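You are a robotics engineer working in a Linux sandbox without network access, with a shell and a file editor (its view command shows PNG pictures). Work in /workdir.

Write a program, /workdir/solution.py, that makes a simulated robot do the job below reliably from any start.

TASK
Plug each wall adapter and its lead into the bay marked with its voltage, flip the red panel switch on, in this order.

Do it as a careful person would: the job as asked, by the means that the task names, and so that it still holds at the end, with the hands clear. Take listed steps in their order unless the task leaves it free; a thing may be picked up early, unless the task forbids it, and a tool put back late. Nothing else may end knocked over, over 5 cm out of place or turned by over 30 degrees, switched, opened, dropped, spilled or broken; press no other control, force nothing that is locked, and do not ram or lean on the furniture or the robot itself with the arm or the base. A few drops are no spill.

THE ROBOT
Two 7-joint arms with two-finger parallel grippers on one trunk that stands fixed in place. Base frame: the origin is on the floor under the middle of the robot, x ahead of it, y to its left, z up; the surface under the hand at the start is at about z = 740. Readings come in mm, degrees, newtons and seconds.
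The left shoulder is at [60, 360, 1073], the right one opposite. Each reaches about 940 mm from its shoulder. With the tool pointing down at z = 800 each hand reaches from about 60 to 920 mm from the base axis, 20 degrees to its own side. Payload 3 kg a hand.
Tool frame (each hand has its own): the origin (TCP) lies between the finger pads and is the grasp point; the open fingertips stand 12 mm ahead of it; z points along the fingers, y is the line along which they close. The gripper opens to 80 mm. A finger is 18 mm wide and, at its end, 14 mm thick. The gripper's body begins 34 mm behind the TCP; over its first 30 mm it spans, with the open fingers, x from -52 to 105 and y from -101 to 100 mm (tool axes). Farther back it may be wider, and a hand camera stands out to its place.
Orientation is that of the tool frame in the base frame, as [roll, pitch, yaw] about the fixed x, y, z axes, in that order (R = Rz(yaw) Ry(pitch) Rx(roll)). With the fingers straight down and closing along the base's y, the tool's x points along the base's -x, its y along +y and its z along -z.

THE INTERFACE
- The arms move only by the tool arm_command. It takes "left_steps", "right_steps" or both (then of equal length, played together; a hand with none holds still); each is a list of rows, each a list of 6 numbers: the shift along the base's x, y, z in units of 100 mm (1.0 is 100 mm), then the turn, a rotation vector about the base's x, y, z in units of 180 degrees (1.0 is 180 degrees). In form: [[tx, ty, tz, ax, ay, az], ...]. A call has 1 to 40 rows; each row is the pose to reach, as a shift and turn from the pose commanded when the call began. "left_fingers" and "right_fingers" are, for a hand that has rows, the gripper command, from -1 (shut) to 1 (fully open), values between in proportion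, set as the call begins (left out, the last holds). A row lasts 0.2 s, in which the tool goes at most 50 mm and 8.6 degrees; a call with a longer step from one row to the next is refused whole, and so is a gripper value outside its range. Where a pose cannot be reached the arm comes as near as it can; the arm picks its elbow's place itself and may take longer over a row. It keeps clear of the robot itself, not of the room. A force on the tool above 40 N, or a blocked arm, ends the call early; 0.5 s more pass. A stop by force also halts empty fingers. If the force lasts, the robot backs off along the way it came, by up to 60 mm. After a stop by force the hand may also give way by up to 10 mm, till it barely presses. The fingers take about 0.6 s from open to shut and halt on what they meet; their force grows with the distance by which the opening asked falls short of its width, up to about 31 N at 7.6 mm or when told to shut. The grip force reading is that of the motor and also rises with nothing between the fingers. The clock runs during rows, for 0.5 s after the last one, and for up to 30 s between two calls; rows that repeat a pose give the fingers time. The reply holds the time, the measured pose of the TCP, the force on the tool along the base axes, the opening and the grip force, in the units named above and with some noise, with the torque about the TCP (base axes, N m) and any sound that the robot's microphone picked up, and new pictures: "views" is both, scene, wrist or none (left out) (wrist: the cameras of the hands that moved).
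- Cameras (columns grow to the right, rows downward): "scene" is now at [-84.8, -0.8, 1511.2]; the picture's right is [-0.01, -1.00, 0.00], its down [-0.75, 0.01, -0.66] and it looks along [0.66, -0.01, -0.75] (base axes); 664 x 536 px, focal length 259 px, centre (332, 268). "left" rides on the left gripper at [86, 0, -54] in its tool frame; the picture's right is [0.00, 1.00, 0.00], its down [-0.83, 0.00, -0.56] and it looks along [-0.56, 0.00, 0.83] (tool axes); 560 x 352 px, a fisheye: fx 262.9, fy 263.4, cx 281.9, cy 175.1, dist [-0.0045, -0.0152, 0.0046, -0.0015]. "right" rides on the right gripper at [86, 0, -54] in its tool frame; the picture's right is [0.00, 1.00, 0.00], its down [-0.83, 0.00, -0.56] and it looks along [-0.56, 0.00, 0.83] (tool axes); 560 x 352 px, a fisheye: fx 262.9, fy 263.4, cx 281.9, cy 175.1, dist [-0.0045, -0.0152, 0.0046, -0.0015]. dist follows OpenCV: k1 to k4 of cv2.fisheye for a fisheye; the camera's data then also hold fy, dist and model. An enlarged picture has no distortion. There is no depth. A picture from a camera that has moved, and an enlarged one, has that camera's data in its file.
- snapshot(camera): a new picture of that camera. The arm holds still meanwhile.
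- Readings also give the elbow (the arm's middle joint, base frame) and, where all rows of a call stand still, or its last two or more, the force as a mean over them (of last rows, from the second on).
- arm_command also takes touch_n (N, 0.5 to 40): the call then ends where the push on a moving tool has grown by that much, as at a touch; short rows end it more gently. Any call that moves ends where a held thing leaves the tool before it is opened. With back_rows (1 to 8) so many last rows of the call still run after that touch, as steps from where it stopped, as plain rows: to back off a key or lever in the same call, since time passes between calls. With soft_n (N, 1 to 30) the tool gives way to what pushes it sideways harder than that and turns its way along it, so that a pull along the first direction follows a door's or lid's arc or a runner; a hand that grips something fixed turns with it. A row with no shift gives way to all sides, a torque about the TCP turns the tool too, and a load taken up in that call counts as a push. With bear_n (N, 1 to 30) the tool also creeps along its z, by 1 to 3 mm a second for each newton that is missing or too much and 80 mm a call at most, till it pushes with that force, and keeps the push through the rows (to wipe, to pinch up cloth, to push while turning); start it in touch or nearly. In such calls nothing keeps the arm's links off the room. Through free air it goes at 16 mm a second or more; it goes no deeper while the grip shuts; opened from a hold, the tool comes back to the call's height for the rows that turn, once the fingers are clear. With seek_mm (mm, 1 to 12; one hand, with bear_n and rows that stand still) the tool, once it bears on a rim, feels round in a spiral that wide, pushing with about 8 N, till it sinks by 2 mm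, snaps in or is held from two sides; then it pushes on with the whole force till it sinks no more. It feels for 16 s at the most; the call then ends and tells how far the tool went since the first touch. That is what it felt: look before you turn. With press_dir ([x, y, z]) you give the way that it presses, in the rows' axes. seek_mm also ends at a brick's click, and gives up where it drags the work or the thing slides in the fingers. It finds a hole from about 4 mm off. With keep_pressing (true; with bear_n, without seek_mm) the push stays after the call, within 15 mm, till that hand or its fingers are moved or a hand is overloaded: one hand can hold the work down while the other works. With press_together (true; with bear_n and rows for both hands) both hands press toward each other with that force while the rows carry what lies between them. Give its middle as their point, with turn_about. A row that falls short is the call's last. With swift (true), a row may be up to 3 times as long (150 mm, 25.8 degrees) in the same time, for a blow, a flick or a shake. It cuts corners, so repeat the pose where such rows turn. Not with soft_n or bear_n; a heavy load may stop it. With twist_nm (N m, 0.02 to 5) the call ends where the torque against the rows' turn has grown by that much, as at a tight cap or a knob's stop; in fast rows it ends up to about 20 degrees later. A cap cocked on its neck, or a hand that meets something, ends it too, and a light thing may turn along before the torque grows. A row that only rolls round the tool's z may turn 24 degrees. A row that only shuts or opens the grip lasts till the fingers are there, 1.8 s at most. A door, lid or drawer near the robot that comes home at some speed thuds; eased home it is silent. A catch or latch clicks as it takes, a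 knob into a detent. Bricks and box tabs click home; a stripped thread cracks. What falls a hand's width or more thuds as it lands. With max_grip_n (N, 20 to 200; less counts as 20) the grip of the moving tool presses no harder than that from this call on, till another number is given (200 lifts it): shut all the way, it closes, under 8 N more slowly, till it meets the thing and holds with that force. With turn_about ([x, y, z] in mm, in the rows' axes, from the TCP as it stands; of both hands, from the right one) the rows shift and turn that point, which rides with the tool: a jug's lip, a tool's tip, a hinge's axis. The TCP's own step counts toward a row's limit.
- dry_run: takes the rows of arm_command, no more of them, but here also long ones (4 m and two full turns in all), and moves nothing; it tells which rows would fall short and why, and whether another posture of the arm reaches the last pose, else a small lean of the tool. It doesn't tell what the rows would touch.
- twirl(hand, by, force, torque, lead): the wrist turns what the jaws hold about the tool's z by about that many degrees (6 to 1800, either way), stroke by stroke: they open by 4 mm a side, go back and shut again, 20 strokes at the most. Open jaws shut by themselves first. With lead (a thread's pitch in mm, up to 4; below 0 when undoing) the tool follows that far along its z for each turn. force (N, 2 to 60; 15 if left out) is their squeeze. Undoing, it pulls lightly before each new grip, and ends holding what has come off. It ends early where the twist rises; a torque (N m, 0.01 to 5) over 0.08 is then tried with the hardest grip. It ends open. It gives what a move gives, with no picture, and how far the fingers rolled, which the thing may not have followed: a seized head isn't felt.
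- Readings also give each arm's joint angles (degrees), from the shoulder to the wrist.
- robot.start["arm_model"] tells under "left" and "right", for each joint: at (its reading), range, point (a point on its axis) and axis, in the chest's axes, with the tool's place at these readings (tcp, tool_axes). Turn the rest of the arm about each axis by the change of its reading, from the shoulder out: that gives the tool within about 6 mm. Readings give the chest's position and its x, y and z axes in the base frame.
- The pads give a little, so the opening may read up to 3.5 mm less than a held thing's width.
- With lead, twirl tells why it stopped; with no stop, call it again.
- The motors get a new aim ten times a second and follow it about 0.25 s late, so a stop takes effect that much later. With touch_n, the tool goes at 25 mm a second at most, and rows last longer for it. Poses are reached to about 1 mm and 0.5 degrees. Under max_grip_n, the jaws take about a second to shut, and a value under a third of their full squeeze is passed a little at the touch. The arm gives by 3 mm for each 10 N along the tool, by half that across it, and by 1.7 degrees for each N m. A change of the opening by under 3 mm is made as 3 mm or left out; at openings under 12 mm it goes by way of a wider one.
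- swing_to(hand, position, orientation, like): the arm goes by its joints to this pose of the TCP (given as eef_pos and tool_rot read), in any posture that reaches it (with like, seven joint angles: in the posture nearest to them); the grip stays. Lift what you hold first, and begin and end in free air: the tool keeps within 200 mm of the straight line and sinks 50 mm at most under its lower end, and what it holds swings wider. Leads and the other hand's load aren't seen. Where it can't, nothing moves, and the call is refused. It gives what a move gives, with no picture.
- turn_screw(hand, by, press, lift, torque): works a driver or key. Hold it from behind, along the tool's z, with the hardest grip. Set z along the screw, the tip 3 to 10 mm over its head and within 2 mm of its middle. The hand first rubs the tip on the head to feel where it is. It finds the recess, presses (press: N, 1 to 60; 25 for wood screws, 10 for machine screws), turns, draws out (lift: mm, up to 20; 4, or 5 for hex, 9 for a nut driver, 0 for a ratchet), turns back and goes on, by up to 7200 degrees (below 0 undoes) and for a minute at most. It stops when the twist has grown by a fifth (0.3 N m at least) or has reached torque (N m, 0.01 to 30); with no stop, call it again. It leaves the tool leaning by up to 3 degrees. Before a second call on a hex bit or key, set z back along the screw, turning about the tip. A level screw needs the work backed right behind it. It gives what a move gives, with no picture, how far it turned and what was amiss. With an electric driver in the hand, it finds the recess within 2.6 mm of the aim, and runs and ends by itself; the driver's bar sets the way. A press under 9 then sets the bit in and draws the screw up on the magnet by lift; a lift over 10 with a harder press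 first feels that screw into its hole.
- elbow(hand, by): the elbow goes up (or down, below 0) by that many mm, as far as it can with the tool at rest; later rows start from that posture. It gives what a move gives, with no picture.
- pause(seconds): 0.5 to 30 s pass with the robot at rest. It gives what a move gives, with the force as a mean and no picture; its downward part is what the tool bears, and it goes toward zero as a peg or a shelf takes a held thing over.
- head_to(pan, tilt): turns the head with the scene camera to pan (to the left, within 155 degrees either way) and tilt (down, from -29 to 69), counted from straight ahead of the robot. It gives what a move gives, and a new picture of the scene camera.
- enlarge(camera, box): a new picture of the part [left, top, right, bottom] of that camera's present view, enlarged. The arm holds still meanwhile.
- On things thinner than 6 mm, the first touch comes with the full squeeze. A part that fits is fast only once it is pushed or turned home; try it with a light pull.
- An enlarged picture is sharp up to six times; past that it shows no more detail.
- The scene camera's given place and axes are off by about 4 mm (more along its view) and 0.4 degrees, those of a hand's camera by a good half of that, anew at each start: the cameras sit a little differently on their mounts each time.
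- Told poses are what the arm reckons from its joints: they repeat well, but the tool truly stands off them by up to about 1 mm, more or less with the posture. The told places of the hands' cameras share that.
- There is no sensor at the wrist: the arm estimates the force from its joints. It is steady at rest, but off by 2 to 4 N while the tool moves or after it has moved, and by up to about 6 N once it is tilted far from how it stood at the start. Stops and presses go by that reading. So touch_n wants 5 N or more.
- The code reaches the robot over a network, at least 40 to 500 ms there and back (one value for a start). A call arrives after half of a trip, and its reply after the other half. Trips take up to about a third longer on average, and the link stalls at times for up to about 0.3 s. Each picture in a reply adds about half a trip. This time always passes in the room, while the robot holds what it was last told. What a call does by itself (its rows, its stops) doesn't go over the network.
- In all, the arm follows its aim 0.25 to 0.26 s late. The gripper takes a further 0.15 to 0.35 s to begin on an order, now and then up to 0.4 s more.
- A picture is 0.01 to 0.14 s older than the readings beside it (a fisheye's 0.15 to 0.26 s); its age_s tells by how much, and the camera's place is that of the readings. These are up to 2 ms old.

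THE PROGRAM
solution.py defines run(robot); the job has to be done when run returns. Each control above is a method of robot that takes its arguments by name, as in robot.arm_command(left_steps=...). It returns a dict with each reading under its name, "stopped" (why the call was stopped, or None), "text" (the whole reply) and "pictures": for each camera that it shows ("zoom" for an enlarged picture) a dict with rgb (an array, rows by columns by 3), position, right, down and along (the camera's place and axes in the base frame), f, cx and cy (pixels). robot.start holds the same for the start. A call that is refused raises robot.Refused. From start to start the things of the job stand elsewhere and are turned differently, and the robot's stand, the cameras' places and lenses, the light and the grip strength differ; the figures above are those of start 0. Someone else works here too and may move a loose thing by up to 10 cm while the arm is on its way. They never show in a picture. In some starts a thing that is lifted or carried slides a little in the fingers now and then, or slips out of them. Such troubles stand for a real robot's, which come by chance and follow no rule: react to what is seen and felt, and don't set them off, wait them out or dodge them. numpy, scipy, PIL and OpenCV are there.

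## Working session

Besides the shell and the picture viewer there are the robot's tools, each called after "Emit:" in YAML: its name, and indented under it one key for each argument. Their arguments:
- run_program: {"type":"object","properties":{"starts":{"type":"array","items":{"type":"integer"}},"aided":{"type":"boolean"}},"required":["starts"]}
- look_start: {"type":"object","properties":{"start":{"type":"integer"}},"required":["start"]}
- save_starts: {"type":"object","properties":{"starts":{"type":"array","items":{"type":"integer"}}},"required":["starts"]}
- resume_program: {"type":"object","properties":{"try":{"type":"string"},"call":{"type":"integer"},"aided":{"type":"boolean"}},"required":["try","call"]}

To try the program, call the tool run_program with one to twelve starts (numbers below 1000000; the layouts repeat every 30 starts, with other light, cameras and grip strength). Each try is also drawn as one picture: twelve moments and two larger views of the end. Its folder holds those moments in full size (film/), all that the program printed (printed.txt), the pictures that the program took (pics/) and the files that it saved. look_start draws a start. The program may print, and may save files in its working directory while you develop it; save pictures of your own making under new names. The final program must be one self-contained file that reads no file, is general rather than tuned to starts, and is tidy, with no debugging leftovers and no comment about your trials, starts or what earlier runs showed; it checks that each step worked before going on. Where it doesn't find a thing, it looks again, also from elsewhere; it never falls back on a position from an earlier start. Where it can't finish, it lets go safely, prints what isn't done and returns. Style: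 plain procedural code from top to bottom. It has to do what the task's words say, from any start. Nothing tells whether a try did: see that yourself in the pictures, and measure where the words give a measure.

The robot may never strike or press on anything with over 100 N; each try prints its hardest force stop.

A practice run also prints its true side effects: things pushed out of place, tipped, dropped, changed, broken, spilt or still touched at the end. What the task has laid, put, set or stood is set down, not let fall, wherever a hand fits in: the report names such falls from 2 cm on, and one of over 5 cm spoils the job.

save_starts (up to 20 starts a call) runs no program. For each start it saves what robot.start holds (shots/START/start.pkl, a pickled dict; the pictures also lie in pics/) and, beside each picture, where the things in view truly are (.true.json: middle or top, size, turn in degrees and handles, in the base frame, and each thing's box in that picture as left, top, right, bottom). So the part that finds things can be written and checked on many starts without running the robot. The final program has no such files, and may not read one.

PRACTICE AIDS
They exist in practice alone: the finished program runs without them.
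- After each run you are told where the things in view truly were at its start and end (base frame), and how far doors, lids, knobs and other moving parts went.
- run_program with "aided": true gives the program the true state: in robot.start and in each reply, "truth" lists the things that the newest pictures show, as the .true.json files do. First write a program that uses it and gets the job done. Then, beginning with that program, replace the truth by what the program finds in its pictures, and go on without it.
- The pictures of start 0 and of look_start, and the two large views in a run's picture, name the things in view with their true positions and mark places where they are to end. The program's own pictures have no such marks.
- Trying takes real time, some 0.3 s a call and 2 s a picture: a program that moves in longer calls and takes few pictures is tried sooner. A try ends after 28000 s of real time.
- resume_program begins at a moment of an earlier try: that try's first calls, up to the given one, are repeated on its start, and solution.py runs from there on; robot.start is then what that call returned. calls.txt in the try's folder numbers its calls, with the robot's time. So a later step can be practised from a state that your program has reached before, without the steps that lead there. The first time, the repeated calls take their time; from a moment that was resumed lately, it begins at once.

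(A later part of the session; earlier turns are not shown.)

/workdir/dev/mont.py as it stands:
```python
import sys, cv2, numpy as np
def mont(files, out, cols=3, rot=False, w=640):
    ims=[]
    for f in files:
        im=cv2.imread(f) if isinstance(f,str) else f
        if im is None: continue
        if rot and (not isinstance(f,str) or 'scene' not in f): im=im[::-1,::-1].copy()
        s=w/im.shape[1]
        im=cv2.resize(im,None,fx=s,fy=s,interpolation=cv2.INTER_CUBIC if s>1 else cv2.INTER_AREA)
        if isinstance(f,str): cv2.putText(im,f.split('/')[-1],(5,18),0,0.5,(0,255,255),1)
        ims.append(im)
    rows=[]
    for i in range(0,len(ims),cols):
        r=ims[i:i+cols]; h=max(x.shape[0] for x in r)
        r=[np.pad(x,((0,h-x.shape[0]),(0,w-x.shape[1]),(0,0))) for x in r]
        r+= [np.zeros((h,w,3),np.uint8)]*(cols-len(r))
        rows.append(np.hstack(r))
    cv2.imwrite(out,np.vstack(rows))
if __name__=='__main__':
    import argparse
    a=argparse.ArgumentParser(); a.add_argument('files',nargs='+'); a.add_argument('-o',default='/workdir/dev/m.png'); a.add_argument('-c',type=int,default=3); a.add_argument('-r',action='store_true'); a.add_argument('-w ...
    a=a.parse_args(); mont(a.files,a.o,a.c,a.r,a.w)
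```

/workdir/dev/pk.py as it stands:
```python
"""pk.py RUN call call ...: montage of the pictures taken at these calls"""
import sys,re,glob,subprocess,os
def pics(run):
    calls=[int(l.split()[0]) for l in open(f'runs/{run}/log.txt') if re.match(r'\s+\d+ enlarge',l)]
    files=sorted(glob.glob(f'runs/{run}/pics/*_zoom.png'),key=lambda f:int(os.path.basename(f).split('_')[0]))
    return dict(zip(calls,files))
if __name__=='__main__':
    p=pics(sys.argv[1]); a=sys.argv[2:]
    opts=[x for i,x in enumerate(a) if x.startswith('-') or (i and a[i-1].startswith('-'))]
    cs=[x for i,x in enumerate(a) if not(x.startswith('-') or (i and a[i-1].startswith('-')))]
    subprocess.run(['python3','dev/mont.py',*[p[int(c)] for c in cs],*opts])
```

Emit:
run_program:
  starts: [62,73,100,46,38,35,49,71,45,34,48,60]

```text
start 62: the program ran to its end; ended at 504 s after 324 calls; force stops 0; side effects: none; picture: runs/017_start62/film.png
truly, at the start (base frame, mm): five volt lead middle [378.0, 166.0, 743.0]; five volt wall adapter middle [492.0, 199.0, 754.0], turned -89.0 degrees; five volt barrel plug middle [510.0, 143.0, 745.0], turned -89.0 degrees; nine volt lead middle [360.0, 379.0, 743.0]; nine volt wall adapter middle [479.0, 368.0, 754.0], turned -111.0 degrees; nine volt barrel plug middle [476.0, 309.0, 745.0], turned -111.0 degrees; twelve volt lead middle [398.0, 51.0, 743.0]; twelve volt wall adapter middle [510.0, 92.0, 754.0], turned -85.0 degrees; twelve volt barrel plug middle [532.0, 38.0, 745.0], turned -85.0 degrees; fifteen volt lead middle [388.0, -142.0, 744.0]; fifteen volt wall adapter middle [507.0, -142.0, 754.0], turned -106.0 degrees; fifteen volt barrel plug middle [509.0, -201.0, 745.0], turned -106.0 degrees;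 nineteen volt lead middle [412.0, -72.0, 743.0]; nineteen volt wall adapter middle [523.0, -27.0, 754.0], turned -84.0 degrees; nineteen volt barrel plug middle [546.0, -81.0, 745.0], turned -84.0 degrees; red panel switch middle [574.0, -237.0, 792.0], turned to -25.0 degrees (shut -25.0, open 25.0)
truly, at the end (base frame, mm): five volt lead middle [453.0, 306.0, 759.0]; five volt wall adapter middle [564.0, 324.0, 780.0], turned -90.0 degrees; five volt barrel plug middle [582.0, 272.0, 780.0], turned -90.0 degrees; nine volt lead middle [453.0, 195.0, 759.0]; nine volt wall adapter middle [564.0, 212.0, 780.0], turned -90.0 degrees; nine volt barrel plug middle [582.0, 160.0, 780.0], turned -90.0 degrees; twelve volt lead middle [453.0, 83.0, 759.0]; twelve volt wall adapter middle [564.0, 100.0, 780.0], turned -91.0 degrees; twelve volt barrel plug middle [582.0, 48.0, 780.0], turned -90.0 degrees; fifteen volt lead middle [453.0, -28.0, 758.0]; fifteen volt wall adapter middle [564.0, -12.0, 779.0], turned -90.0 degrees; fifteen volt barrel plug middle [582.0, -64.0, 780.0], turned -90.0 degrees; nineteen volt lead middle [453.0, -142.0, 759.0]; nineteen volt wall adapter middle [564.0, -124.0, 780.0], turned -90.0 degrees; nineteen volt barrel plug middle [582.0, -176.0, 780.0], turned -90.0 degrees; red panel switch middle [574.0, -237.0, 812.0], turned to 24.9 degrees (shut -25.0, open 25.0)
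truly, parts that move: red panel switch turns from -25 (shut) to 25 (open) degrees: -25 at the start, -25 to 24.9 on the way, 24.9 at the end
Done: all is plugged in and the switch is on

start 73: the program ran to its end; ended at 495 s after 296 calls; force stops 0; side effects: none; picture: runs/017_start73/film.png
truly, at the start (base frame, mm): five volt lead middle [447.0, 55.0, 743.0]; five volt wall adapter middle [554.0, 108.0, 754.0], turned -79.0 degrees; five volt barrel plug middle [582.0, 57.0, 745.0], turned -79.0 degrees; nine volt lead middle [448.0, 236.0, 743.0]; nine volt wall adapter middle [566.0, 251.0, 754.0], turned -99.0 degrees; nine volt barrel plug middle [575.0, 193.0, 745.0], turned -99.0 degrees; twelve volt lead middle [431.0, -49.0, 743.0]; twelve volt wall adapter middle [540.0, -1.0, 754.0], turned -82.0 degrees; twelve volt barrel plug middle [565.0, -54.0, 745.0], turned -82.0 degrees; fifteen volt lead middle [448.0, -237.0, 743.0]; fifteen volt wall adapter middle [566.0, -218.0, 754.0], turned -96.0 degrees; fifteen volt barrel plug middle [577.0, -275.0, 745.0], turned -96.0 degrees; nineteen volt lead middle [425.0, -152.0, 743.0]; nineteen volt wall adapter middle [536.0, -108.0, 754.0], turned -84.0 degrees; nineteen volt barrel plug middle [559.0, -162.0, 745.0], turned -84.0 degrees; red panel switch middle [674.0, -337.0, 792.0], turned to -25.0 degrees (shut -25.0, open 25.0)
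truly, at the end (base frame, mm): five volt lead middle [553.0, 206.0, 759.0]; five volt wall adapter middle [665.0, 224.0, 780.0], turned -90.0 degrees; five volt barrel plug middle [682.0, 172.0, 780.0], turned -90.0 degrees; nine volt lead middle [553.0, 95.0, 759.0]; nine volt wall adapter middle [664.0, 111.0, 780.0], turned -90.0 degrees; nine volt barrel plug middle [682.0, 60.0, 780.0], turned -90.0 degrees; twelve volt lead middle [553.0, -18.0, 759.0]; twelve volt wall adapter middle [663.0, 0.0, 780.0], turned -90.0 degrees; twelve volt barrel plug middle [682.0, -52.0, 780.0], turned -91.0 degrees; fifteen volt lead middle [555.0, -124.0, 758.0]; fifteen volt wall adapter middle [664.0, -112.0, 780.0], turned -90.0 degrees; fifteen volt barrel plug middle [682.0, -164.0, 780.0], turned -90.0 degrees; nineteen volt lead middle [553.0, -242.0, 759.0]; nineteen volt wall adapter middle [664.0, -224.0, 780.0], turned -90.0 degrees; nineteen volt barrel plug middle [682.0, -276.0, 780.0], turned -89.0 degrees; red panel switch middle [674.0, -337.0, 812.0], turned to 24.9 degrees (shut -25.0, open 25.0)
truly, parts that move: red panel switch turns from -25 (shut) to 25 (open) degrees: -25 at the start, -25 to 24.9 on the way, 24.9 at the end
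Done: all is plugged in and the switch is on

start 100: the program ran to its end; ended at 957 s after 608 calls; force stops 0; side effects: none; picture: runs/017_start100/film.png
truly, at the start (base frame, mm): five volt lead middle [504.0, 124.0, 743.0]; five volt wall adapter middle [614.0, 171.0, 754.0], turned -83.0 degrees; five volt barrel plug middle [639.0, 117.0, 745.0], turned -83.0 degrees; nine volt lead middle [411.0, 268.0, 743.0]; nine volt wall adapter middle [528.0, 288.0, 754.0], turned -96.0 degrees; nine volt barrel plug middle [540.0, 230.0, 745.0], turned -96.0 degrees; twelve volt lead middle [463.0, -2.0, 743.0]; twelve volt wall adapter middle [569.0, 53.0, 754.0], turned -78.0 degrees; twelve volt barrel plug middle [597.0, 2.0, 745.0], turned -78.0 degrees; fifteen volt lead middle [478.0, -251.0, 743.0]; fifteen volt wall adapter middle [592.0, -218.0, 754.0], turned -89.0 degrees; fifteen volt barrel plug middle [611.0, -274.0, 745.0], turned -89.0 degrees; nineteen volt lead middle [509.0, -193.0, 744.0]; nineteen volt wall adapter middle [579.0, -97.0, 754.0], turned -52.0 degrees; nineteen volt barrel plug middle [628.0, -131.0, 745.0], turned -52.0 degrees; red panel switch middle [674.0, -287.0, 792.0], turned to -25.0 degrees (shut -25.0, open 25.0)
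truly, at the end (base frame, mm): five volt lead middle [553.0, 255.0, 759.0]; five volt wall adapter middle [664.0, 274.0, 780.0], turned -90.0 degrees; five volt barrel plug middle [681.0, 222.0, 780.0], turned -90.0 degrees; nine volt lead middle [553.0, 144.0, 759.0]; nine volt wall adapter middle [664.0, 162.0, 780.0], turned -90.0 degrees; nine volt barrel plug middle [682.0, 110.0, 780.0], turned -90.0 degrees; twelve volt lead middle [463.0, -2.0, 743.0]; twelve volt wall adapter middle [569.0, 53.0, 754.0], turned -78.0 degrees; twelve volt barrel plug middle [597.0, 2.0, 745.0], turned -78.0 degrees; fifteen volt lead middle [546.0, -157.0, 758.0]; fifteen volt wall adapter middle [664.0, -62.0, 780.0], turned -90.0 degrees; fifteen volt barrel plug middle [580.0, -320.0, 746.0], turned -161.0 degrees; nineteen volt lead middle [572.0, -172.0, 757.0]; nineteen volt wall adapter middle [664.0, -174.0, 780.0], turned -90.0 degrees; nineteen volt barrel plug middle [682.0, -226.0, 780.0], turned -90.0 degrees; red panel switch middle [674.0, -287.0, 792.0], turned to -25.0 degrees (shut -25.0, open 25.0)
truly, parts that move: red panel switch turns from -25 (shut) to 25 (open) degrees: -25 at the start, -25 to -25 on the way, -25 at the end
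om the switch: no free stretch of it shows
Trouble with the plug for bay 2 from the switch: there is no room for the hand
Trouble with the lead for bay 2 from the switch: no free stretch of it shows
Trouble with the plug for bay 2 from the switch: there is no room for the hand
Trouble with the plug for bay 2 from the switch: there is no room for the hand
Trouble with the plug for bay 2 from the switch: there is no room for the hand
Trouble with the plug for bay 2 from the switch: there is no room for the hand
Trouble with the plug for bay 2 from the switch: there is no room for the hand
Trouble with the lead for bay 2 from the switch: no free stretch of it shows
Trouble with the lead for bay 2 from the switch: no free stretch of it shows
Trouble with the plug for bay 2 from the switch: there is no room for the hand
Trouble with the plug for bay 2 from the switch: there is no room for the hand
Trouble with the lead for bay 2 from the switch: no free stretch of it shows
Trouble with the lead for bay 2 from the switch: no free stretch of it shows
Trouble with the plug for bay 2 from the switch: there is no room for the hand
Trouble with the plug for bay 2 from the switch: there is no room for the hand
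Trouble with the plug for bay 2 from the switch: there is no room for the hand
Trouble with the plug for bay 2 from the switch: there is no room for the hand
Trouble with the lead for bay 2 from the switch: no free stretch of it shows
Trouble with the plug for bay 2 from the switch: there is no room for the hand
Trouble with the lead for bay 2 from the switch: no free stretch of it shows
Trouble with the plug for bay 2 from the switch: there is no room for the hand
Trouble with the lead for bay 2 from the switch: no free stretch of it shows
Trouble with the plug for bay 2 from the switch: there is no room for the hand
Trouble with the lead for bay 2 from the switch: no free stretch of it shows
Trouble with the plug for bay 2 from the switch: there is no room for the hand
Trouble with the plug for bay 2 from the switch: there is no room for the hand
Trouble with the plug for bay 2 from the switch: there is no room for the hand
Trouble with the lead for bay 2 from the switch: no free stretch of it shows
Trouble with the lead for bay 2 from the switch: no free stretch of it shows
Trouble with the plug for bay 2 from the switch: there is no room for the hand
Trouble with the plug for bay 2 from the switch: there is no room for the hand
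Not done: the switch isn't on

start 46: the program ran to its end; ended at 510 s after 309 calls; force stops 0; side effects: none; picture: runs/017_start46/film.png
truly, at the start (base frame, mm): five volt lead middle [326.0, 192.0, 743.0]; five volt wall adapter middle [444.0, 208.0, 754.0], turned -98.0 degrees; five volt barrel plug middle [454.0, 150.0, 745.0], turned -98.0 degrees; nine volt lead middle [378.0, 255.0, 744.0]; nine volt wall adapter middle [480.0, 315.0, 754.0], turned -75.0 degrees; nine volt barrel plug middle [512.0, 265.0, 745.0], turned -76.0 degrees; twelve volt lead middle [376.0, 55.0, 743.0]; twelve volt wall adapter middle [490.0, 91.0, 754.0], turned -88.0 degrees; twelve volt barrel plug middle [509.0, 36.0, 745.0], turned -88.0 degrees; fifteen volt lead middle [393.0, -256.0, 743.0]; fifteen volt wall adapter middle [476.0, -171.0, 754.0], turned -60.0 degrees; fifteen volt barrel plug middle [519.0, -210.0, 745.0], turned -60.0 degrees; nineteen volt lead middle [414.0, -101.0, 743.0]; nineteen volt wall adapter middle [508.0, -28.0, 754.0], turned -68.0 degrees; nineteen volt barrel plug middle [545.0, -73.0, 745.0], turned -68.0 degrees; red panel switch middle [574.0, -237.0, 792.0], turned to -25.0 degrees (shut -25.0, open 25.0)
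truly, at the end (base frame, mm): five volt lead middle [495.0, 252.0, 770.0]; five volt wall adapter middle [565.0, 324.0, 780.0], turned -90.0 degrees; five volt barrel plug middle [582.0, 272.0, 780.0], turned -90.0 degrees; nine volt lead middle [476.0, 235.0, 763.0]; nine volt wall adapter middle [564.0, 212.0, 780.0], turned -90.0 degrees; nine volt barrel plug middle [582.0, 160.0, 780.0], turned -90.0 degrees; twelve volt lead middle [453.0, 82.0, 759.0]; twelve volt wall adapter middle [564.0, 100.0, 780.0], turned -90.0 degrees; twelve volt barrel plug middle [582.0, 48.0, 780.0], turned -90.0 degrees; fifteen volt lead middle [453.0, -33.0, 758.0]; fifteen volt wall adapter middle [564.0, -12.0, 780.0], turned -90.0 degrees; fifteen volt barrel plug middle [582.0, -64.0, 780.0], turned -90.0 degrees; nineteen volt lead middle [453.0, -143.0, 759.0]; nineteen volt wall adapter middle [564.0, -124.0, 780.0], turned -90.0 degrees; nineteen volt barrel plug middle [582.0, -176.0, 780.0], turned -90.0 degrees; red panel switch middle [574.0, -237.0, 812.0], turned to 24.9 degrees (shut -25.0, open 25.0)
truly, parts that move: red panel switch turns from -25 (shut) to 25 (open) degrees: -25 at the start, -25 to 24.9 on the way, 24.9 at the end
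Done: all is plugged in and the switch is on

start 38: the program ran to its end; ended at 582 s after 318 calls; force stops 0; side effects: none; picture: runs/017_start38/film.png
truly, at the start (base frame, mm): five volt lead middle [356.0, 142.0, 743.0]; five volt wall adapter middle [458.0, 202.0, 754.0], turned -75.0 degrees; five volt barrel plug middle [490.0, 153.0, 745.0], turned -75.0 degrees; nine volt lead middle [366.0, 381.0, 743.0]; nine volt wall adapter middle [483.0, 360.0, 754.0], turned -116.0 degrees; nine volt barrel plug middle [474.0, 302.0, 745.0], turned -116.0 degrees; twelve volt lead middle [360.0, 45.0, 743.0]; twelve volt wall adapter middle [467.0, 96.0, 754.0], turned -81.0 degrees; twelve volt barrel plug middle [494.0, 43.0, 745.0], turned -81.0 degrees; fifteen volt lead middle [371.0, -231.0, 743.0]; fifteen volt wall adapter middle [484.0, -195.0, 754.0], turned -88.0 degrees; fifteen volt barrel plug middle [504.0, -250.0, 745.0], turned -88.0 degrees; nineteen volt lead middle [383.0, -71.0, 743.0]; nineteen volt wall adapter middle [488.0, -14.0, 754.0], turned -77.0 degrees; nineteen volt barrel plug middle [517.0, -65.0, 745.0], turned -77.0 degrees; red panel switch middle [574.0, -237.0, 792.0], turned to -25.0 degrees (shut -25.0, open 25.0)
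truly, at the end (base frame, mm): five volt lead middle [453.0, 307.0, 759.0]; five volt wall adapter middle [565.0, 324.0, 780.0], turned -90.0 degrees; five volt barrel plug middle [582.0, 272.0, 780.0], turned -90.0 degrees; nine volt lead middle [453.0, 196.0, 759.0]; nine volt wall adapter middle [564.0, 212.0, 780.0], turned -90.0 degrees; nine volt barrel plug middle [582.0, 160.0, 780.0], turned -90.0 degrees; twelve volt lead middle [453.0, 83.0, 758.0]; twelve volt wall adapter middle [564.0, 99.0, 780.0], turned -90.0 degrees; twelve volt barrel plug middle [582.0, 48.0, 779.0], turned -89.0 degrees; fifteen volt lead middle [453.0, -32.0, 759.0]; fifteen volt wall adapter middle [564.0, -12.0, 780.0], turned -89.0 degrees; fifteen volt barrel plug middle [582.0, -64.0, 780.0], turned -90.0 degrees; nineteen volt lead middle [453.0, -141.0, 759.0]; nineteen volt wall adapter middle [564.0, -124.0, 780.0], turned -90.0 degrees; nineteen volt barrel plug middle [582.0, -176.0, 780.0], turned -91.0 degrees; red panel switch middle [574.0, -237.0, 812.0], turned to 24.9 degrees (shut -25.0, open 25.0)
truly, parts that move: red panel switch turns from -25 (shut) to 25 (open) degrees: -25 at the start, -25 to 24.9 on the way, 24.9 at the end
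Trouble with the plug for bay 3 from the switch: it didn't snap home
Done: all is plugged in and the switch is on

start 35: the program ran to its end; ended at 571 s after 335 calls; force stops 0; side effects: none; picture: runs/017_start35/film.png
truly, at the start (base frame, mm): five volt lead middle [395.0, 71.0, 743.0]; five volt wall adapter middle [484.0, 150.0, 754.0], turned -64.0 degrees; five volt barrel plug middle [525.0, 108.0, 745.0], turned -64.0 degrees; nine volt lead middle [460.0, 245.0, 743.0]; nine volt wall adapter middle [579.0, 249.0, 754.0], turned -104.0 degrees; nine volt barrel plug middle [583.0, 190.0, 745.0], turned -104.0 degrees; twelve volt lead middle [494.0, 19.0, 743.0]; twelve volt wall adapter middle [607.0, 55.0, 754.0], turned -88.0 degrees; twelve volt barrel plug middle [627.0, -1.0, 745.0], turned -88.0 degrees; fifteen volt lead middle [452.0, -229.0, 743.0]; fifteen volt wall adapter middle [570.0, -210.0, 754.0], turned -97.0 degrees; fifteen volt barrel plug middle [581.0, -268.0, 745.0], turned -97.0 degrees; nineteen volt lead middle [517.0, -134.0, 743.0]; nineteen volt wall adapter middle [614.0, -64.0, 754.0], turned -70.0 degrees; nineteen volt barrel plug middle [650.0, -111.0, 745.0], turned -70.0 degrees; red panel switch middle [674.0, -287.0, 792.0], turned to -25.0 degrees (shut -25.0, open 25.0)
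truly, at the end (base frame, mm): five volt lead middle [553.0, 256.0, 759.0]; five volt wall adapter middle [664.0, 274.0, 780.0], turned -90.0 degrees; five volt barrel plug middle [682.0, 222.0, 780.0], turned -90.0 degrees; nine volt lead middle [553.0, 145.0, 759.0]; nine volt wall adapter middle [664.0, 162.0, 780.0], turned -90.0 degrees; nine volt barrel plug middle [682.0, 110.0, 780.0], turned -90.0 degrees; twelve volt lead middle [553.0, 32.0, 759.0]; twelve volt wall adapter middle [664.0, 50.0, 780.0], turned -90.0 degrees; twelve volt barrel plug middle [682.0, -2.0, 780.0], turned -90.0 degrees; fifteen volt lead middle [553.0, -82.0, 759.0]; fifteen volt wall adapter middle [664.0, -62.0, 780.0], turned -90.0 degrees; fifteen volt barrel plug middle [682.0, -114.0, 780.0], turned -90.0 degrees; nineteen volt lead middle [554.0, -190.0, 759.0]; nineteen volt wall adapter middle [664.0, -174.0, 780.0], turned -90.0 degrees; nineteen volt barrel plug middle [682.0, -226.0, 780.0], turned -90.0 degrees; red panel switch middle [674.0, -287.0, 812.0], turned to 24.9 degrees (shut -25.0, open 25.0)
truly, parts that move: red panel switch turns from -25 (shut) to 25 (open) degrees: -25 at the start, -25 to 24.9 on the way, 24.9 at the end
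Trouble with the plug for bay 1 from the switch: it doesn't show between the fingers
Done: all is plugged in and the switch is on

start 49: the program ran to its end; ended at 651 s after 333 calls; force stops 0; side effects: none; picture: runs/017_start49/film.png
truly, at the start (base frame, mm): five volt lead middle [507.0, 94.0, 743.0]; five volt wall adapter middle [611.0, 153.0, 754.0], turned -76.0 degrees; five volt barrel plug middle [641.0, 103.0, 745.0], turned -76.0 degrees; nine volt lead middle [546.0, 298.0, 743.0]; nine volt wall adapter middle [665.0, 297.0, 754.0], turned -106.0 degrees; nine volt barrel plug middle [667.0, 239.0, 745.0], turned -106.0 degrees; twelve volt lead middle [514.0, 7.0, 743.0]; twelve volt wall adapter middle [627.0, 44.0, 754.0], turned -87.0 degrees; twelve volt barrel plug middle [647.0, -11.0, 745.0], turned -87.0 degrees; fifteen volt lead middle [568.0, -301.0, 743.0]; fifteen volt wall adapter middle [674.0, -247.0, 754.0], turned -79.0 degrees; fifteen volt barrel plug middle [703.0, -299.0, 745.0], turned -79.0 degrees; nineteen volt lead middle [551.0, -111.0, 743.0]; nineteen volt wall adapter middle [670.0, -102.0, 754.0], turned -101.0 degrees; nineteen volt barrel plug middle [676.0, -160.0, 745.0], turned -101.0 degrees; red panel switch middle [724.0, -287.0, 792.0], turned to -25.0 degrees (shut -25.0, open 25.0)
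truly, at the end (base frame, mm): five volt lead middle [603.0, 255.0, 759.0]; five volt wall adapter middle [714.0, 274.0, 780.0], turned -90.0 degrees; five volt barrel plug middle [732.0, 222.0, 780.0], turned -90.0 degrees; nine volt lead middle [604.0, 147.0, 759.0]; nine volt wall adapter middle [715.0, 162.0, 780.0], turned -90.0 degrees; nine volt barrel plug middle [732.0, 110.0, 780.0], turned -90.0 degrees; twelve volt lead middle [603.0, 33.0, 759.0]; twelve volt wall adapter middle [714.0, 50.0, 780.0], turned -90.0 degrees; twelve volt barrel plug middle [732.0, -2.0, 780.0], turned -90.0 degrees; fifteen volt lead middle [603.0, -81.0, 760.0]; fifteen volt wall adapter middle [714.0, -62.0, 780.0], turned -90.0 degrees; fifteen volt barrel plug middle [732.0, -114.0, 781.0], turned -91.0 degrees; nineteen volt lead middle [603.0, -190.0, 759.0]; nineteen volt wall adapter middle [714.0, -174.0, 780.0], turned -91.0 degrees; nineteen volt barrel plug middle [732.0, -226.0, 780.0], turned -90.0 degrees; red panel switch middle [724.0, -287.0, 812.0], turned to 24.9 degrees (shut -25.0, open 25.0)
truly, parts that move: red panel switch turns from -25 (shut) to 25 (open) degrees: -25 at the start, -25 to 24.9 on the way, 24.9 at the end
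Trouble with the adapter for bay 1 from the switch: it slipped out of the fingers
Trouble with the adapter for bay 3 from the switch: it slipped out of the fingers
Done: all is plugged in and the switch is on

start 71: the program ran to its end; ended at 474 s after 295 calls; force stops 0; side effects: none; picture: runs/017_start71/film.png
truly, at the start (base frame, mm): five volt lead middle [320.0, 153.0, 743.0]; five volt wall adapter middle [438.0, 171.0, 754.0], turned -97.0 degrees; five volt barrel plug middle [449.0, 114.0, 745.0], turned -97.0 degrees; nine volt lead middle [403.0, 312.0, 743.0]; nine volt wall adapter middle [519.0, 288.0, 754.0], turned -117.0 degrees; nine volt barrel plug middle [510.0, 230.0, 745.0], turned -117.0 degrees; twelve volt lead middle [323.0, 26.0, 743.0]; twelve volt wall adapter middle [439.0, 51.0, 754.0], turned -94.0 degrees; twelve volt barrel plug middle [453.0, -6.0, 745.0], turned -94.0 degrees; fifteen volt lead middle [380.0, -326.0, 743.0]; fifteen volt wall adapter middle [462.0, -240.0, 754.0], turned -59.0 degrees; fifteen volt barrel plug middle [506.0, -279.0, 745.0], turned -59.0 degrees; nineteen volt lead middle [332.0, -86.0, 743.0]; nineteen volt wall adapter middle [447.0, -57.0, 754.0], turned -92.0 degrees; nineteen volt barrel plug middle [463.0, -114.0, 745.0], turned -92.0 degrees; red panel switch middle [574.0, -287.0, 792.0], turned to -25.0 degrees (shut -25.0, open 25.0)
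truly, at the end (base frame, mm): five volt lead middle [453.0, 256.0, 759.0]; five volt wall adapter middle [565.0, 274.0, 780.0], turned -90.0 degrees; five volt barrel plug middle [582.0, 222.0, 780.0], turned -91.0 degrees; nine volt lead middle [455.0, 148.0, 759.0]; nine volt wall adapter middle [564.0, 161.0, 780.0], turned -89.0 degrees; nine volt barrel plug middle [582.0, 110.0, 780.0], turned -90.0 degrees; twelve volt lead middle [453.0, 32.0, 759.0]; twelve volt wall adapter middle [565.0, 50.0, 780.0], turned -90.0 degrees; twelve volt barrel plug middle [582.0, -2.0, 780.0], turned -90.0 degrees; fifteen volt lead middle [453.0, -82.0, 759.0]; fifteen volt wall adapter middle [564.0, -62.0, 780.0], turned -90.0 degrees; fifteen volt barrel plug middle [582.0, -114.0, 780.0], turned -90.0 degrees; nineteen volt lead middle [453.0, -191.0, 759.0]; nineteen volt wall adapter middle [564.0, -174.0, 780.0], turned -90.0 degrees; nineteen volt barrel plug middle [582.0, -226.0, 780.0], turned -89.0 degrees; red panel switch middle [574.0, -287.0, 812.0], turned to 24.9 degrees (shut -25.0, open 25.0)
truly, parts that move: red panel switch turns from -25 (shut) to 25 (open) degrees: -25 at the start, -25 to 24.9 on the way, 24.9 at the end
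Done: all is plugged in and the switch is on

start 45: the program ran to its end; ended at 493 s after 295 calls; force stops 0; side effects: none; picture: runs/017_start45/film.png
truly, at the start (base frame, mm): five volt lead middle [383.0, 240.0, 743.0]; five volt wall adapter middle [501.0, 255.0, 754.0], turned -98.0 degrees; five volt barrel plug middle [510.0, 197.0, 745.0], turned -98.0 degrees; nine volt lead middle [438.0, 320.0, 743.0]; nine volt wall adapter middle [541.0, 380.0, 754.0], turned -75.0 degrees; nine volt barrel plug middle [572.0, 331.0, 745.0], turned -75.0 degrees; twelve volt lead middle [432.0, 114.0, 743.0]; twelve volt wall adapter middle [548.0, 143.0, 754.0], turned -91.0 degrees; twelve volt barrel plug middle [564.0, 87.0, 745.0], turned -91.0 degrees; fifteen volt lead middle [424.0, -115.0, 743.0]; fifteen volt wall adapter middle [542.0, -132.0, 754.0], turned -114.0 degrees; fifteen volt barrel plug middle [535.0, -191.0, 745.0], turned -114.0 degrees; nineteen volt lead middle [404.0, -10.0, 743.0]; nineteen volt wall adapter middle [521.0, 10.0, 754.0], turned -95.0 degrees; nineteen volt barrel plug middle [533.0, -47.0, 745.0], turned -95.0 degrees; red panel switch middle [624.0, -187.0, 792.0], turned to -25.0 degrees (shut -25.0, open 25.0)
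truly, at the end (base frame, mm): five volt lead middle [503.0, 356.0, 759.0]; five volt wall adapter middle [614.0, 374.0, 780.0], turned -90.0 degrees; five volt barrel plug middle [632.0, 322.0, 780.0], turned -90.0 degrees; nine volt lead middle [503.0, 246.0, 758.0]; nine volt wall adapter middle [615.0, 262.0, 780.0], turned -90.0 degrees; nine volt barrel plug middle [632.0, 210.0, 780.0], turned -90.0 degrees; twelve volt lead middle [503.0, 132.0, 759.0]; twelve volt wall adapter middle [614.0, 150.0, 780.0], turned -90.0 degrees; twelve volt barrel plug middle [632.0, 98.0, 780.0], turned -89.0 degrees; fifteen volt lead middle [504.0, 24.0, 759.0]; fifteen volt wall adapter middle [614.0, 38.0, 780.0], turned -90.0 degrees; fifteen volt barrel plug middle [632.0, -14.0, 780.0], turned -90.0 degrees; nineteen volt lead middle [503.0, -91.0, 759.0]; nineteen volt wall adapter middle [614.0, -74.0, 780.0], turned -90.0 degrees; nineteen volt barrel plug middle [632.0, -126.0, 780.0], turned -90.0 degrees; red panel switch middle [624.0, -187.0, 812.0], turned to 24.9 degrees (shut -25.0, open 25.0)
truly, parts that move: red panel switch turns from -25 (shut) to 25 (open) degrees: -25 at the start, -25 to 24.9 on the way, 24.9 at the end
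Done: all is plugged in and the switch is on

start 34: the program ran to its end; ended at 446 s after 295 calls; force stops 0; side effects: none; picture: runs/017_start34/film.png
truly, at the start (base frame, mm): five volt lead middle [342.0, 133.0, 743.0]; five volt wall adapter middle [457.0, 164.0, 754.0], turned -90.0 degrees; five volt barrel plug middle [475.0, 108.0, 745.0], turned -90.0 degrees; nine volt lead middle [409.0, 307.0, 743.0]; nine volt wall adapter middle [527.0, 317.0, 754.0], turned -101.0 degrees; nine volt barrel plug middle [534.0, 258.0, 745.0], turned -101.0 degrees; twelve volt lead middle [410.0, 37.0, 743.0]; twelve volt wall adapter middle [527.0, 60.0, 754.0], turned -94.0 degrees; twelve volt barrel plug middle [541.0, 3.0, 745.0], turned -94.0 degrees; fifteen volt lead middle [418.0, -224.0, 743.0]; fifteen volt wall adapter middle [534.0, -251.0, 754.0], turned -119.0 degrees; fifteen volt barrel plug middle [523.0, -308.0, 745.0], turned -119.0 degrees; nineteen volt lead middle [421.0, -65.0, 743.0]; nineteen volt wall adapter middle [539.0, -52.0, 754.0], turned -99.0 degrees; nineteen volt barrel plug middle [548.0, -110.0, 745.0], turned -99.0 degrees; red panel switch middle [624.0, -287.0, 792.0], turned to -25.0 degrees (shut -25.0, open 25.0)
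truly, at the end (base frame, mm): five volt lead middle [503.0, 256.0, 759.0]; five volt wall adapter middle [614.0, 274.0, 780.0], turned -90.0 degrees; five volt barrel plug middle [632.0, 222.0, 780.0], turned -90.0 degrees; nine volt lead middle [504.0, 147.0, 759.0]; nine volt wall adapter middle [614.0, 162.0, 780.0], turned -90.0 degrees; nine volt barrel plug middle [632.0, 110.0, 780.0], turned -89.0 degrees; twelve volt lead middle [503.0, 32.0, 759.0]; twelve volt wall adapter middle [614.0, 50.0, 780.0], turned -90.0 degrees; twelve volt barrel plug middle [632.0, -2.0, 780.0], turned -90.0 degrees; fifteen volt lead middle [504.0, -76.0, 759.0]; fifteen volt wall adapter middle [614.0, -62.0, 780.0], turned -90.0 degrees; fifteen volt barrel plug middle [632.0, -114.0, 780.0], turned -91.0 degrees; nineteen volt lead middle [504.0, -190.0, 758.0]; nineteen volt wall adapter middle [614.0, -174.0, 779.0], turned -90.0 degrees; nineteen volt barrel plug middle [632.0, -226.0, 780.0], turned -90.0 degrees; red panel switch middle [624.0, -287.0, 812.0], turned to 24.9 degrees (shut -25.0, open 25.0)
truly, parts that move: red panel switch turns from -25 (shut) to 25 (open) degrees: -25 at the start, -25 to 24.9 on the way, 24.9 at the end
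Done: all is plugged in and the switch is on

start 48: the program ran to its end; ended at 371 s after 238 calls; force stops 0; side effects: none; picture: runs/017_start48/film.png
truly, at the start (base frame, mm): five volt lead middle [468.0, 137.0, 743.0]; five volt wall adapter middle [568.0, 202.0, 754.0], turned -72.0 degrees; five volt barrel plug middle [602.0, 154.0, 745.0], turned -72.0 degrees; nine volt lead middle [490.0, 317.0, 743.0]; nine volt wall adapter middle [592.0, 379.0, 754.0], turned -74.0 degrees; nine volt barrel plug middle [624.0, 330.0, 745.0], turned -74.0 degrees; twelve volt lead middle [451.0, 57.0, 743.0]; twelve volt wall adapter middle [564.0, 96.0, 754.0], turned -87.0 degrees; twelve volt barrel plug middle [585.0, 41.0, 745.0], turned -87.0 degrees; fifteen volt lead middle [491.0, -218.0, 743.0]; fifteen volt wall adapter middle [606.0, -188.0, 754.0], turned -91.0 degrees; fifteen volt barrel plug middle [624.0, -244.0, 745.0], turned -91.0 degrees; nineteen volt lead middle [451.0, -75.0, 743.0]; nineteen volt wall adapter middle [570.0, -76.0, 754.0], turned -106.0 degrees; nineteen volt barrel plug middle [571.0, -134.0, 745.0], turned -106.0 degrees; red panel switch middle [674.0, -237.0, 792.0], turned to -25.0 degrees (shut -25.0, open 25.0)
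truly, at the end (base frame, mm): five volt lead middle [554.0, 291.0, 756.0]; five volt wall adapter middle [665.0, 324.0, 780.0], turned -90.0 degrees; five volt barrel plug middle [682.0, 272.0, 779.0], turned -89.0 degrees; nine volt lead middle [446.0, 237.0, 743.0]; nine volt wall adapter middle [548.0, 294.0, 754.0], turned -62.0 degrees; nine volt barrel plug middle [566.0, 158.0, 746.0], turned -130.0 degrees; twelve volt lead middle [451.0, 57.0, 743.0]; twelve volt wall adapter middle [564.0, 96.0, 754.0], turned -87.0 degrees; twelve volt barrel plug middle [585.0, 41.0, 745.0], turned -87.0 degrees; fifteen volt lead middle [553.0, -30.0, 759.0]; fifteen volt wall adapter middle [664.0, -12.0, 780.0], turned -90.0 degrees; fifteen volt barrel plug middle [682.0, -64.0, 780.0], turned -90.0 degrees; nineteen volt lead middle [553.0, -142.0, 759.0]; nineteen volt wall adapter middle [664.0, -124.0, 780.0], turned -90.0 degrees; nineteen volt barrel plug middle [682.0, -176.0, 780.0], turned -90.0 degrees; red panel switch middle [674.0, -237.0, 792.0], turned to -25.0 degrees (shut -25.0, open 25.0)
truly, parts that move: red panel switch turns from -25 (shut) to 25 (open) degrees: -25 at the start, -25 to -25 on the way, -25 at the end
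Trouble with the adapter for bay 2 from the switch: it slipped out of the fingers
Trouble with the adapter for bay 4 from the switch: it slipped out of the fingers
Stopped: the left hand ended 9 mm and 1 degrees off: None
Not done: the switch isn't on

start 60: the program ran to its end; ended at 470 s after 310 calls; force stops 0; side effects: none; picture: runs/017_start60/film.png
truly, at the start (base frame, mm): five volt lead middle [434.0, 205.0, 743.0]; five volt wall adapter middle [553.0, 208.0, 754.0], turned -104.0 degrees; five volt barrel plug middle [556.0, 149.0, 745.0], turned -104.0 degrees; nine volt lead middle [449.0, 330.0, 743.0]; nine volt wall adapter middle [563.0, 362.0, 754.0], turned -90.0 degrees; nine volt barrel plug middle [581.0, 306.0, 745.0], turned -90.0 degrees; twelve volt lead middle [432.0, 35.0, 744.0]; twelve volt wall adapter middle [538.0, 88.0, 754.0], turned -79.0 degrees; twelve volt barrel plug middle [566.0, 36.0, 746.0], turned -79.0 degrees; fifteen volt lead middle [483.0, -204.0, 743.0]; fifteen volt wall adapter middle [601.0, -193.0, 754.0], turned -100.0 degrees; fifteen volt barrel plug middle [609.0, -251.0, 745.0], turned -100.0 degrees; nineteen volt lead middle [490.0, -14.0, 744.0]; nineteen volt wall adapter middle [608.0, -30.0, 754.0], turned -113.0 degrees; nineteen volt barrel plug middle [603.0, -88.0, 745.0], turned -113.0 degrees; red panel switch middle [674.0, -237.0, 792.0], turned to -25.0 degrees (shut -25.0, open 25.0)
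truly, at the end (base frame, mm): five volt lead middle [553.0, 306.0, 759.0]; five volt wall adapter middle [665.0, 324.0, 780.0], turned -90.0 degrees; five volt barrel plug middle [682.0, 272.0, 780.0], turned -90.0 degrees; nine volt lead middle [553.0, 192.0, 760.0]; nine volt wall adapter middle [665.0, 212.0, 780.0], turned -90.0 degrees; nine volt barrel plug middle [682.0, 159.0, 781.0], turned -89.0 degrees; twelve volt lead middle [567.0, 37.0, 759.0]; twelve volt wall adapter middle [664.0, 100.0, 780.0], turned -90.0 degrees; twelve volt barrel plug middle [682.0, 48.0, 780.0], turned -90.0 degrees; fifteen volt lead middle [552.0, -40.0, 759.0]; fifteen volt wall adapter middle [664.0, -12.0, 780.0], turned -90.0 degrees; fifteen volt barrel plug middle [682.0, -64.0, 780.0], turned -90.0 degrees; nineteen volt lead middle [600.0, -90.0, 764.0]; nineteen volt wall adapter middle [664.0, -124.0, 780.0], turned -90.0 degrees; nineteen volt barrel plug middle [682.0, -176.0, 780.0], turned -91.0 degrees; red panel switch middle [674.0, -237.0, 812.0], turned to 24.9 degrees (shut -25.0, open 25.0)
truly, parts that move: red panel switch turns from -25 (shut) to 25 (open) degrees: -25 at the start, -25 to 24.9 on the way, 24.9 at the end
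Done: all is plugged in and the switch is on
```

```bash
cd /workdir; python3 dev/lg.py 017_start100 -j | head -40 | cut -c1-200; echo; python3 dev/lg.py 017_start48 222 240 -q | cut -c1-230
```

```text
SV@22 A19(-114 190 38) A15(-101 69 1) A12(-124 340 12) A9(-165 575 -6) A5(-79 458 7) P19(-66 156 36) P15(-83 13 1) P12(-96 289 12) P9(-153 517 -6) P5(-55 404 7)  -> P15 aside for 19
SV@36 P15(-118 -48 -3)  -> A15 aside for 19
SV@50 A15(-180 3 1)  -> P19 aside for 19
SV@64 P19(-128 63 -27)  -> A19 IN for 19
SV@82 A19*(-30 0 -0)  -> P19 IN for 19
SV@100 P19*(-11 0 -0)  -> A15 IN for 15
SV@118 A15*(-29 0 -0) P15(-114 -34 -68)  -> P15 IN for 15
!! plug for bay 2: there is no room for the hand
SV@126  -> P15 IN for 15
!! plug for bay 2: there is no room for the hand
SV@134  -> L15 aside for 15
!! lead for bay 2: no free stretch of it shows
SV@142  -> L15 aside for 15
!! lead for bay 2: no free stretch of it shows
SV@150  -> L15 aside for 15
!! lead for bay 2: no free stretch of it shows
SV@158  -> P15 IN for 15
!! plug for bay 2: there is no room for the hand
SV@166  -> L15 aside for 15
!! lead for bay 2: no free stretch of it shows
SV@174  -> P15 IN for 15
!! plug for bay 2: there is no room for the hand
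SV@182  -> P15 IN for 15
!! plug for bay 2: there is no room for the hand
SV@190  -> A9 aside for 5
SV@204 A9(-151 665 -0)  -> P15 IN for 15
!! plug for bay 2: there is no room for the hand
SV@212  -> P9 aside for 5
SV@226 P9(-130 611 2)  -> A5 IN for 5
SV@244 A5*(-30 0 -0) P5(-55 404 -1)  -> P15 IN for 15
!! plug for bay 2: there is no room for the hand
SV@252  -> P15 IN for 15
!! plug for bay 2: there is no room for the hand
SV@260  -> P15 IN for 15
!! plug for bay 2: there is no room for the hand
SV@268  -> L15 aside for 15
!! lead for bay 2: no free stretch of it shows
SV@276  -> L15 aside for 15
!! lead for bay 2: no free stretch of it shows
SV@284  -> L15 aside for 15

222 t346 arm l (-133.8 395.8 792.4 y0.1 l24.9 r-0.8) F [-1.4 -0.6 -1.4] w 9.8 q [-56 80 73 133 -120 66 -95] off [ 0.3 -0.8 0.1] 0.4
223 t348 arm l (-133.5 395.0 756.0 y0.1 l24.8 r-0.8) F [-0.3 0.1 0.1] w 9.8 q [-54 82 69 131 -124 65 -93] {touch_n: 9} off [ 0.3 -0.8 -0.3] 0.1
224 t350 arm l (-133.5 394.9 756.0 y0.1 l24.8 r-0.8) F [-0.4 0.0 0.2] w 17.8 q [-54 82 69 131 -124 65 -93] {f}
225 t351 arm l (-109.5 394.3 935.1 y0.1 l24.8 r-0.8) F [0.5 -0.1 -1.7] w 17.8 q [-60 75 91 132 -102 73 -103] off [ 0.5 -0.6 0.1] 0.0
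226 t353 swi l (-74.7 638.2 1040.1 y0.0 l14.9 r-0.1) F [-0.5 -0.6 -1.2] w 17.8 q [-86 71 103 124 -77 78 -139]
SV@228 P9(-128 393 -25)
JOB (A9 (True,)) for 9
229 t356 swi l (-109.7 663.2 935.3 y-0.4 l29.8 r0.2) F [-0.4 0.2 -0.3] w 17.8 q [-99 72 88 140 -102 53 -130]
230 t358 arm l (-158.5 662.4 820.1 y-0.2 l30.4 r-0.2) F [-1.3 0.1 0.4] w 52.8 q [-101 75 72 145 -123 48 -122] {f} off [-0.6 -0.6 -0.3] 0.4
231 enlarge
232 t359 arm l (-158.4 663.6 792.5 y-0.2 l30.3 r-0.2) F [0.0 -1.2 0.6] w 52.8 q [-99 77 68 143 -128 47 -121] off [-0.6 -0.4 0.1] 0.4
233 t362 arm l (-158.6 663.9 758.4 y-0.2 l30.3 r-0.2) F [0.3 -0.2 0.4] w 52.8 q [-97 80 63 140 -133 46 -120] {touch_n: 9} off [-0.8 -0.1 0. ] 0.4
234 t364 arm l (-158.6 663.8 758.4 y-0.2 l30.3 r-0.2) F [0.3 -0.4 1.1] w 41.8 q [-97 80 63 140 -133 46 -119] {f}
235 enlarge
TAKEN A9 (-147.6 663.8 754.0 y-0.1 l-0.0 r0.0) grip (-10.1 -0.5 4.3 y0.1 l30.2 r-0.4) was (-147.8 663.9 754.0 y-0.1 l-0.0 r0.0)
236 t367 arm l (-151.1 511.9 804.7 y0.2 l31.2 r-0.3) F [3.7 4.3 21.9] w 0.0 q [-79 79 72 144 -130 61 -101]  [stopped in row 10 (left hand): the held thing left the tool; the commanded pose is now the measured one] off [-66.5 63.4 
!! adapter for bay 4: it slipped out of the fingers
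237 t369 arm l (-151.1 511.6 804.4 y0.2 l31.2 r-0.3) F [0.3 -0.3 -0.2] w 52.8 q [-79 79 72 144 -130 61 -101] {f}
238 t370 arm l (-111.6 512.3 926.4 y0.2 l30.4 r-0.5) F [-0.8 -0.3 -1.4] w 52.8 q [-80 76 89 141 -110 65 -110] off [-1.6 0.7 -8.6] 0.8
!! Stopped: the left hand ended 9 mm and 1 degrees off: None
```

```bash
cd /workdir && python3 dev/lg.py 017_start100 118 142 | cut -c1-200; python3 dev/sv.py R 017_start100 100 118 L 017_start48 228; ls runs/017_start48/film; python3 dev/pk.py 017_start100 121 137 -c 2 -w 600; cp dev/m.png dev/m1.png; python3 dev/sv.py 017_start100 100 118 017_start48 210 228; grep -h "left the tool" runs/01[0-7]_*/log.txt | grep -o "arm.*w [0-9.]*" | cut -c1-100
```

```text
SV@118 A15*(-29 0 -0) P15(-114 -34 -68)
JOB (P15 (True,)) for 15
119 t206 swi r (-109.8 -26.8 935.5 y-68.2 l41.1 r-0.1) F [1.0 -1.0 -0.8] w 52.7
120 t207 arm r (-117.2 -26.0 818.0 y-68.2 l41.1 r-0.1) F [0.3 0.4 -1.4] w 17.7 {f} off [-0.2 0.4 -0.1] 0.2
121 enlarge
!! plug for bay 2: there is no room for the hand
122 t209 arm r (-117.1 -26.0 817.9 y-68.2 l41.1 r-0.1) F [0.2 0.5 -1.3] w 17.7 {f}
123 t210 arm r (-110.5 -25.6 934.7 y-68.1 l41.0 r-0.1) F [-0.6 -0.4 -1.1] w 17.7 off [-0.5 0.4 -0.3] 0.1
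124 t214 swi r (-73.4 -113.8 1040.2 y0.1 l15.1 r-0.2) F [0.0 -0.2 -1.3] w 17.7
SV@126
JOB (P15 (True,)) for 15
127 t219 swi r (-110.2 -26.1 935.3 y-69.0 l41.0 r0.2) F [1.1 0.4 -0.5] w 17.7
128 t221 arm r (-117.0 -26.3 818.0 y-69.0 l41.1 r-0.1) F [0.1 -0.1 0.0] w 17.7 {f} off [-0.3 0.1 -0.1] 0.1
129 enlarge
!! plug for bay 2: there is no room for the hand
130 t222 arm r (-116.5 -26.5 817.6 y-69.0 l41.0 r-0.1) F [-0.2 0.3 0.0] w 17.7 {f}
131 t224 arm r (-109.4 -27.1 935.3 y-69.0 l40.9 r0.0) F [0.8 -0.4 -0.5] w 17.7 off [ 0.6 -0.6 0.3] 0.1
132 t227 swi r (-73.1 -113.3 1040.0 y0.2 l15.2 r-0.1) F [0.2 -1.6 -0.8] w 17.7
SV@134
JOB (L15 (False,)) for 15
135 t231 swi r (-110.5 -33.0 935.0 y-0.1 l9.9 r-0.2) F [-0.4 -0.1 -1.1] w 17.7
136 t233 arm r (-123.5 -34.3 895.1 y-0.1 l10.1 r0.4) F [-1.1 -1.4 -0.4] w 79.6 {f} off [ 0.5 -0.4 0.1] 0.4
137 enlarge
!! lead for bay 2: no free stretch of it shows
138 t236 arm r (-123.5 -34.3 895.1 y-0.1 l10.1 r0.4) F [-1.1 -1.4 -0.4] w 14.3 {f}
139 t237 arm r (-110.2 -35.0 935.2 y-0.1 l10.0 r0.4) F [0.3 0.3 -0.7] w 14.3 off [-0.2 -0.7 0.2] 0.1
140 t238 swi r (-73.0 -113.5 1040.1 y0.2 l14.7 r-0.1) F [-0.6 -0.9 -0.9] w 14.3
SV@142
JOB (L15 (False,)) for 15
00_0s.png
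01_25s.png
02_49s.png
03_71s.png
04_96s.png
05_119s.png
06_152s.png
07_181s.png
08_225s.png
09_267s.png
10_331s.png
11_371s.png
arm r (-169.4 92.9 796.7 y-0.3 l30.0 r-0.0) F [-0.9, 1.2, 2.1] w 19.4 q [-67, 71, 72, 151, -129, 65,
arm r (-153.0 131.2 792.1 y24.1 l25.1 r0.3) F [1.1, -1.4, 0.0] w 0.0 q [-58, 80, 71, 147, -125, 62, 
arm l (-149.5 595.7 796.9 y-24.3 l30.4 r-0.1) F [-1.4, -0.3, 0.5] w 12.7 q [-102, 66, 63, 155, -128,
arm r (-141.9 188.4 795.4 y-10.3 l30.1 r0.1) F [1.5, 1.4, -0.6] w 10.5 q [-33, 60, 62, 120, -110, 56
arm r (-84.9 112.3 797.5 y0.2 l29.4 r-0.2) F [2.1, 1.0, -0.7] w 25.9 q [-48, 62, 64, 126, -116, 49, 
arm l (-149.4 594.1 797.5 y18.0 l29.4 r-0.3) F [1.5, 0.0, 0.6] w 0.0 q [-92, 47, 63, 146, -128, 33, 
arm l (-146.8 450.0 795.4 y-9.8 l30.0 r0.3) F [1.3, -2.1, -0.2] w 0.0 q [-78, 52, 63, 147, -131, 32,
arm l (-93.8 559.8 794.6 y0.2 l29.2 r0.1) F [-2.8, -2.1, -4.2] w 31.8 q [-73, 69, 67, 132, -121, 47,
arm r (-152.5 125.5 794.3 y-6.2 l29.3 r-0.3) F [-0.6, 0.2, -0.6] w 0.0 q [-44, 51, 62, 135, -114, 48
arm r (-159.9 30.1 796.2 y-1.8 l30.5 r0.2) F [0.2, -0.7, -1.9] w 4.2 q [-54, 51, 63, 139, -122, 44, 
arm r (-199.5 3.8 795.9 y0.2 l30.2 r0.2) F [1.0, -2.5, -1.1] w 31.8 q [-62, 49, 65, 146, -126, 42, -
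arm r (-105.7 225.4 795.0 y-0.0 l29.8 r0.1) F [-0.5, 1.0, 2.5] w 0.0 q [-26, 70, 67, 115, -113, 61, 
arm l (-151.1 511.9 804.7 y0.2 l31.2 r-0.3) F [3.7, 4.3, 21.9] w 0.0 q [-79, 79, 72, 144, -130, 61, 
arm r (-124.8 186.5 796.2 y-11.5 l29.9 r0.5) F [-0.2, 1.1, 0.2] w 25.5 q [-39, 77, 72, 119, -118, 70
arm l (-149.5 334.4 794.8 y1.6 l30.3 r-0.2) F [-0.4, 0.3, -2.1] w 0.0 q [-29, 64, 64, 117, -112, 56,
```

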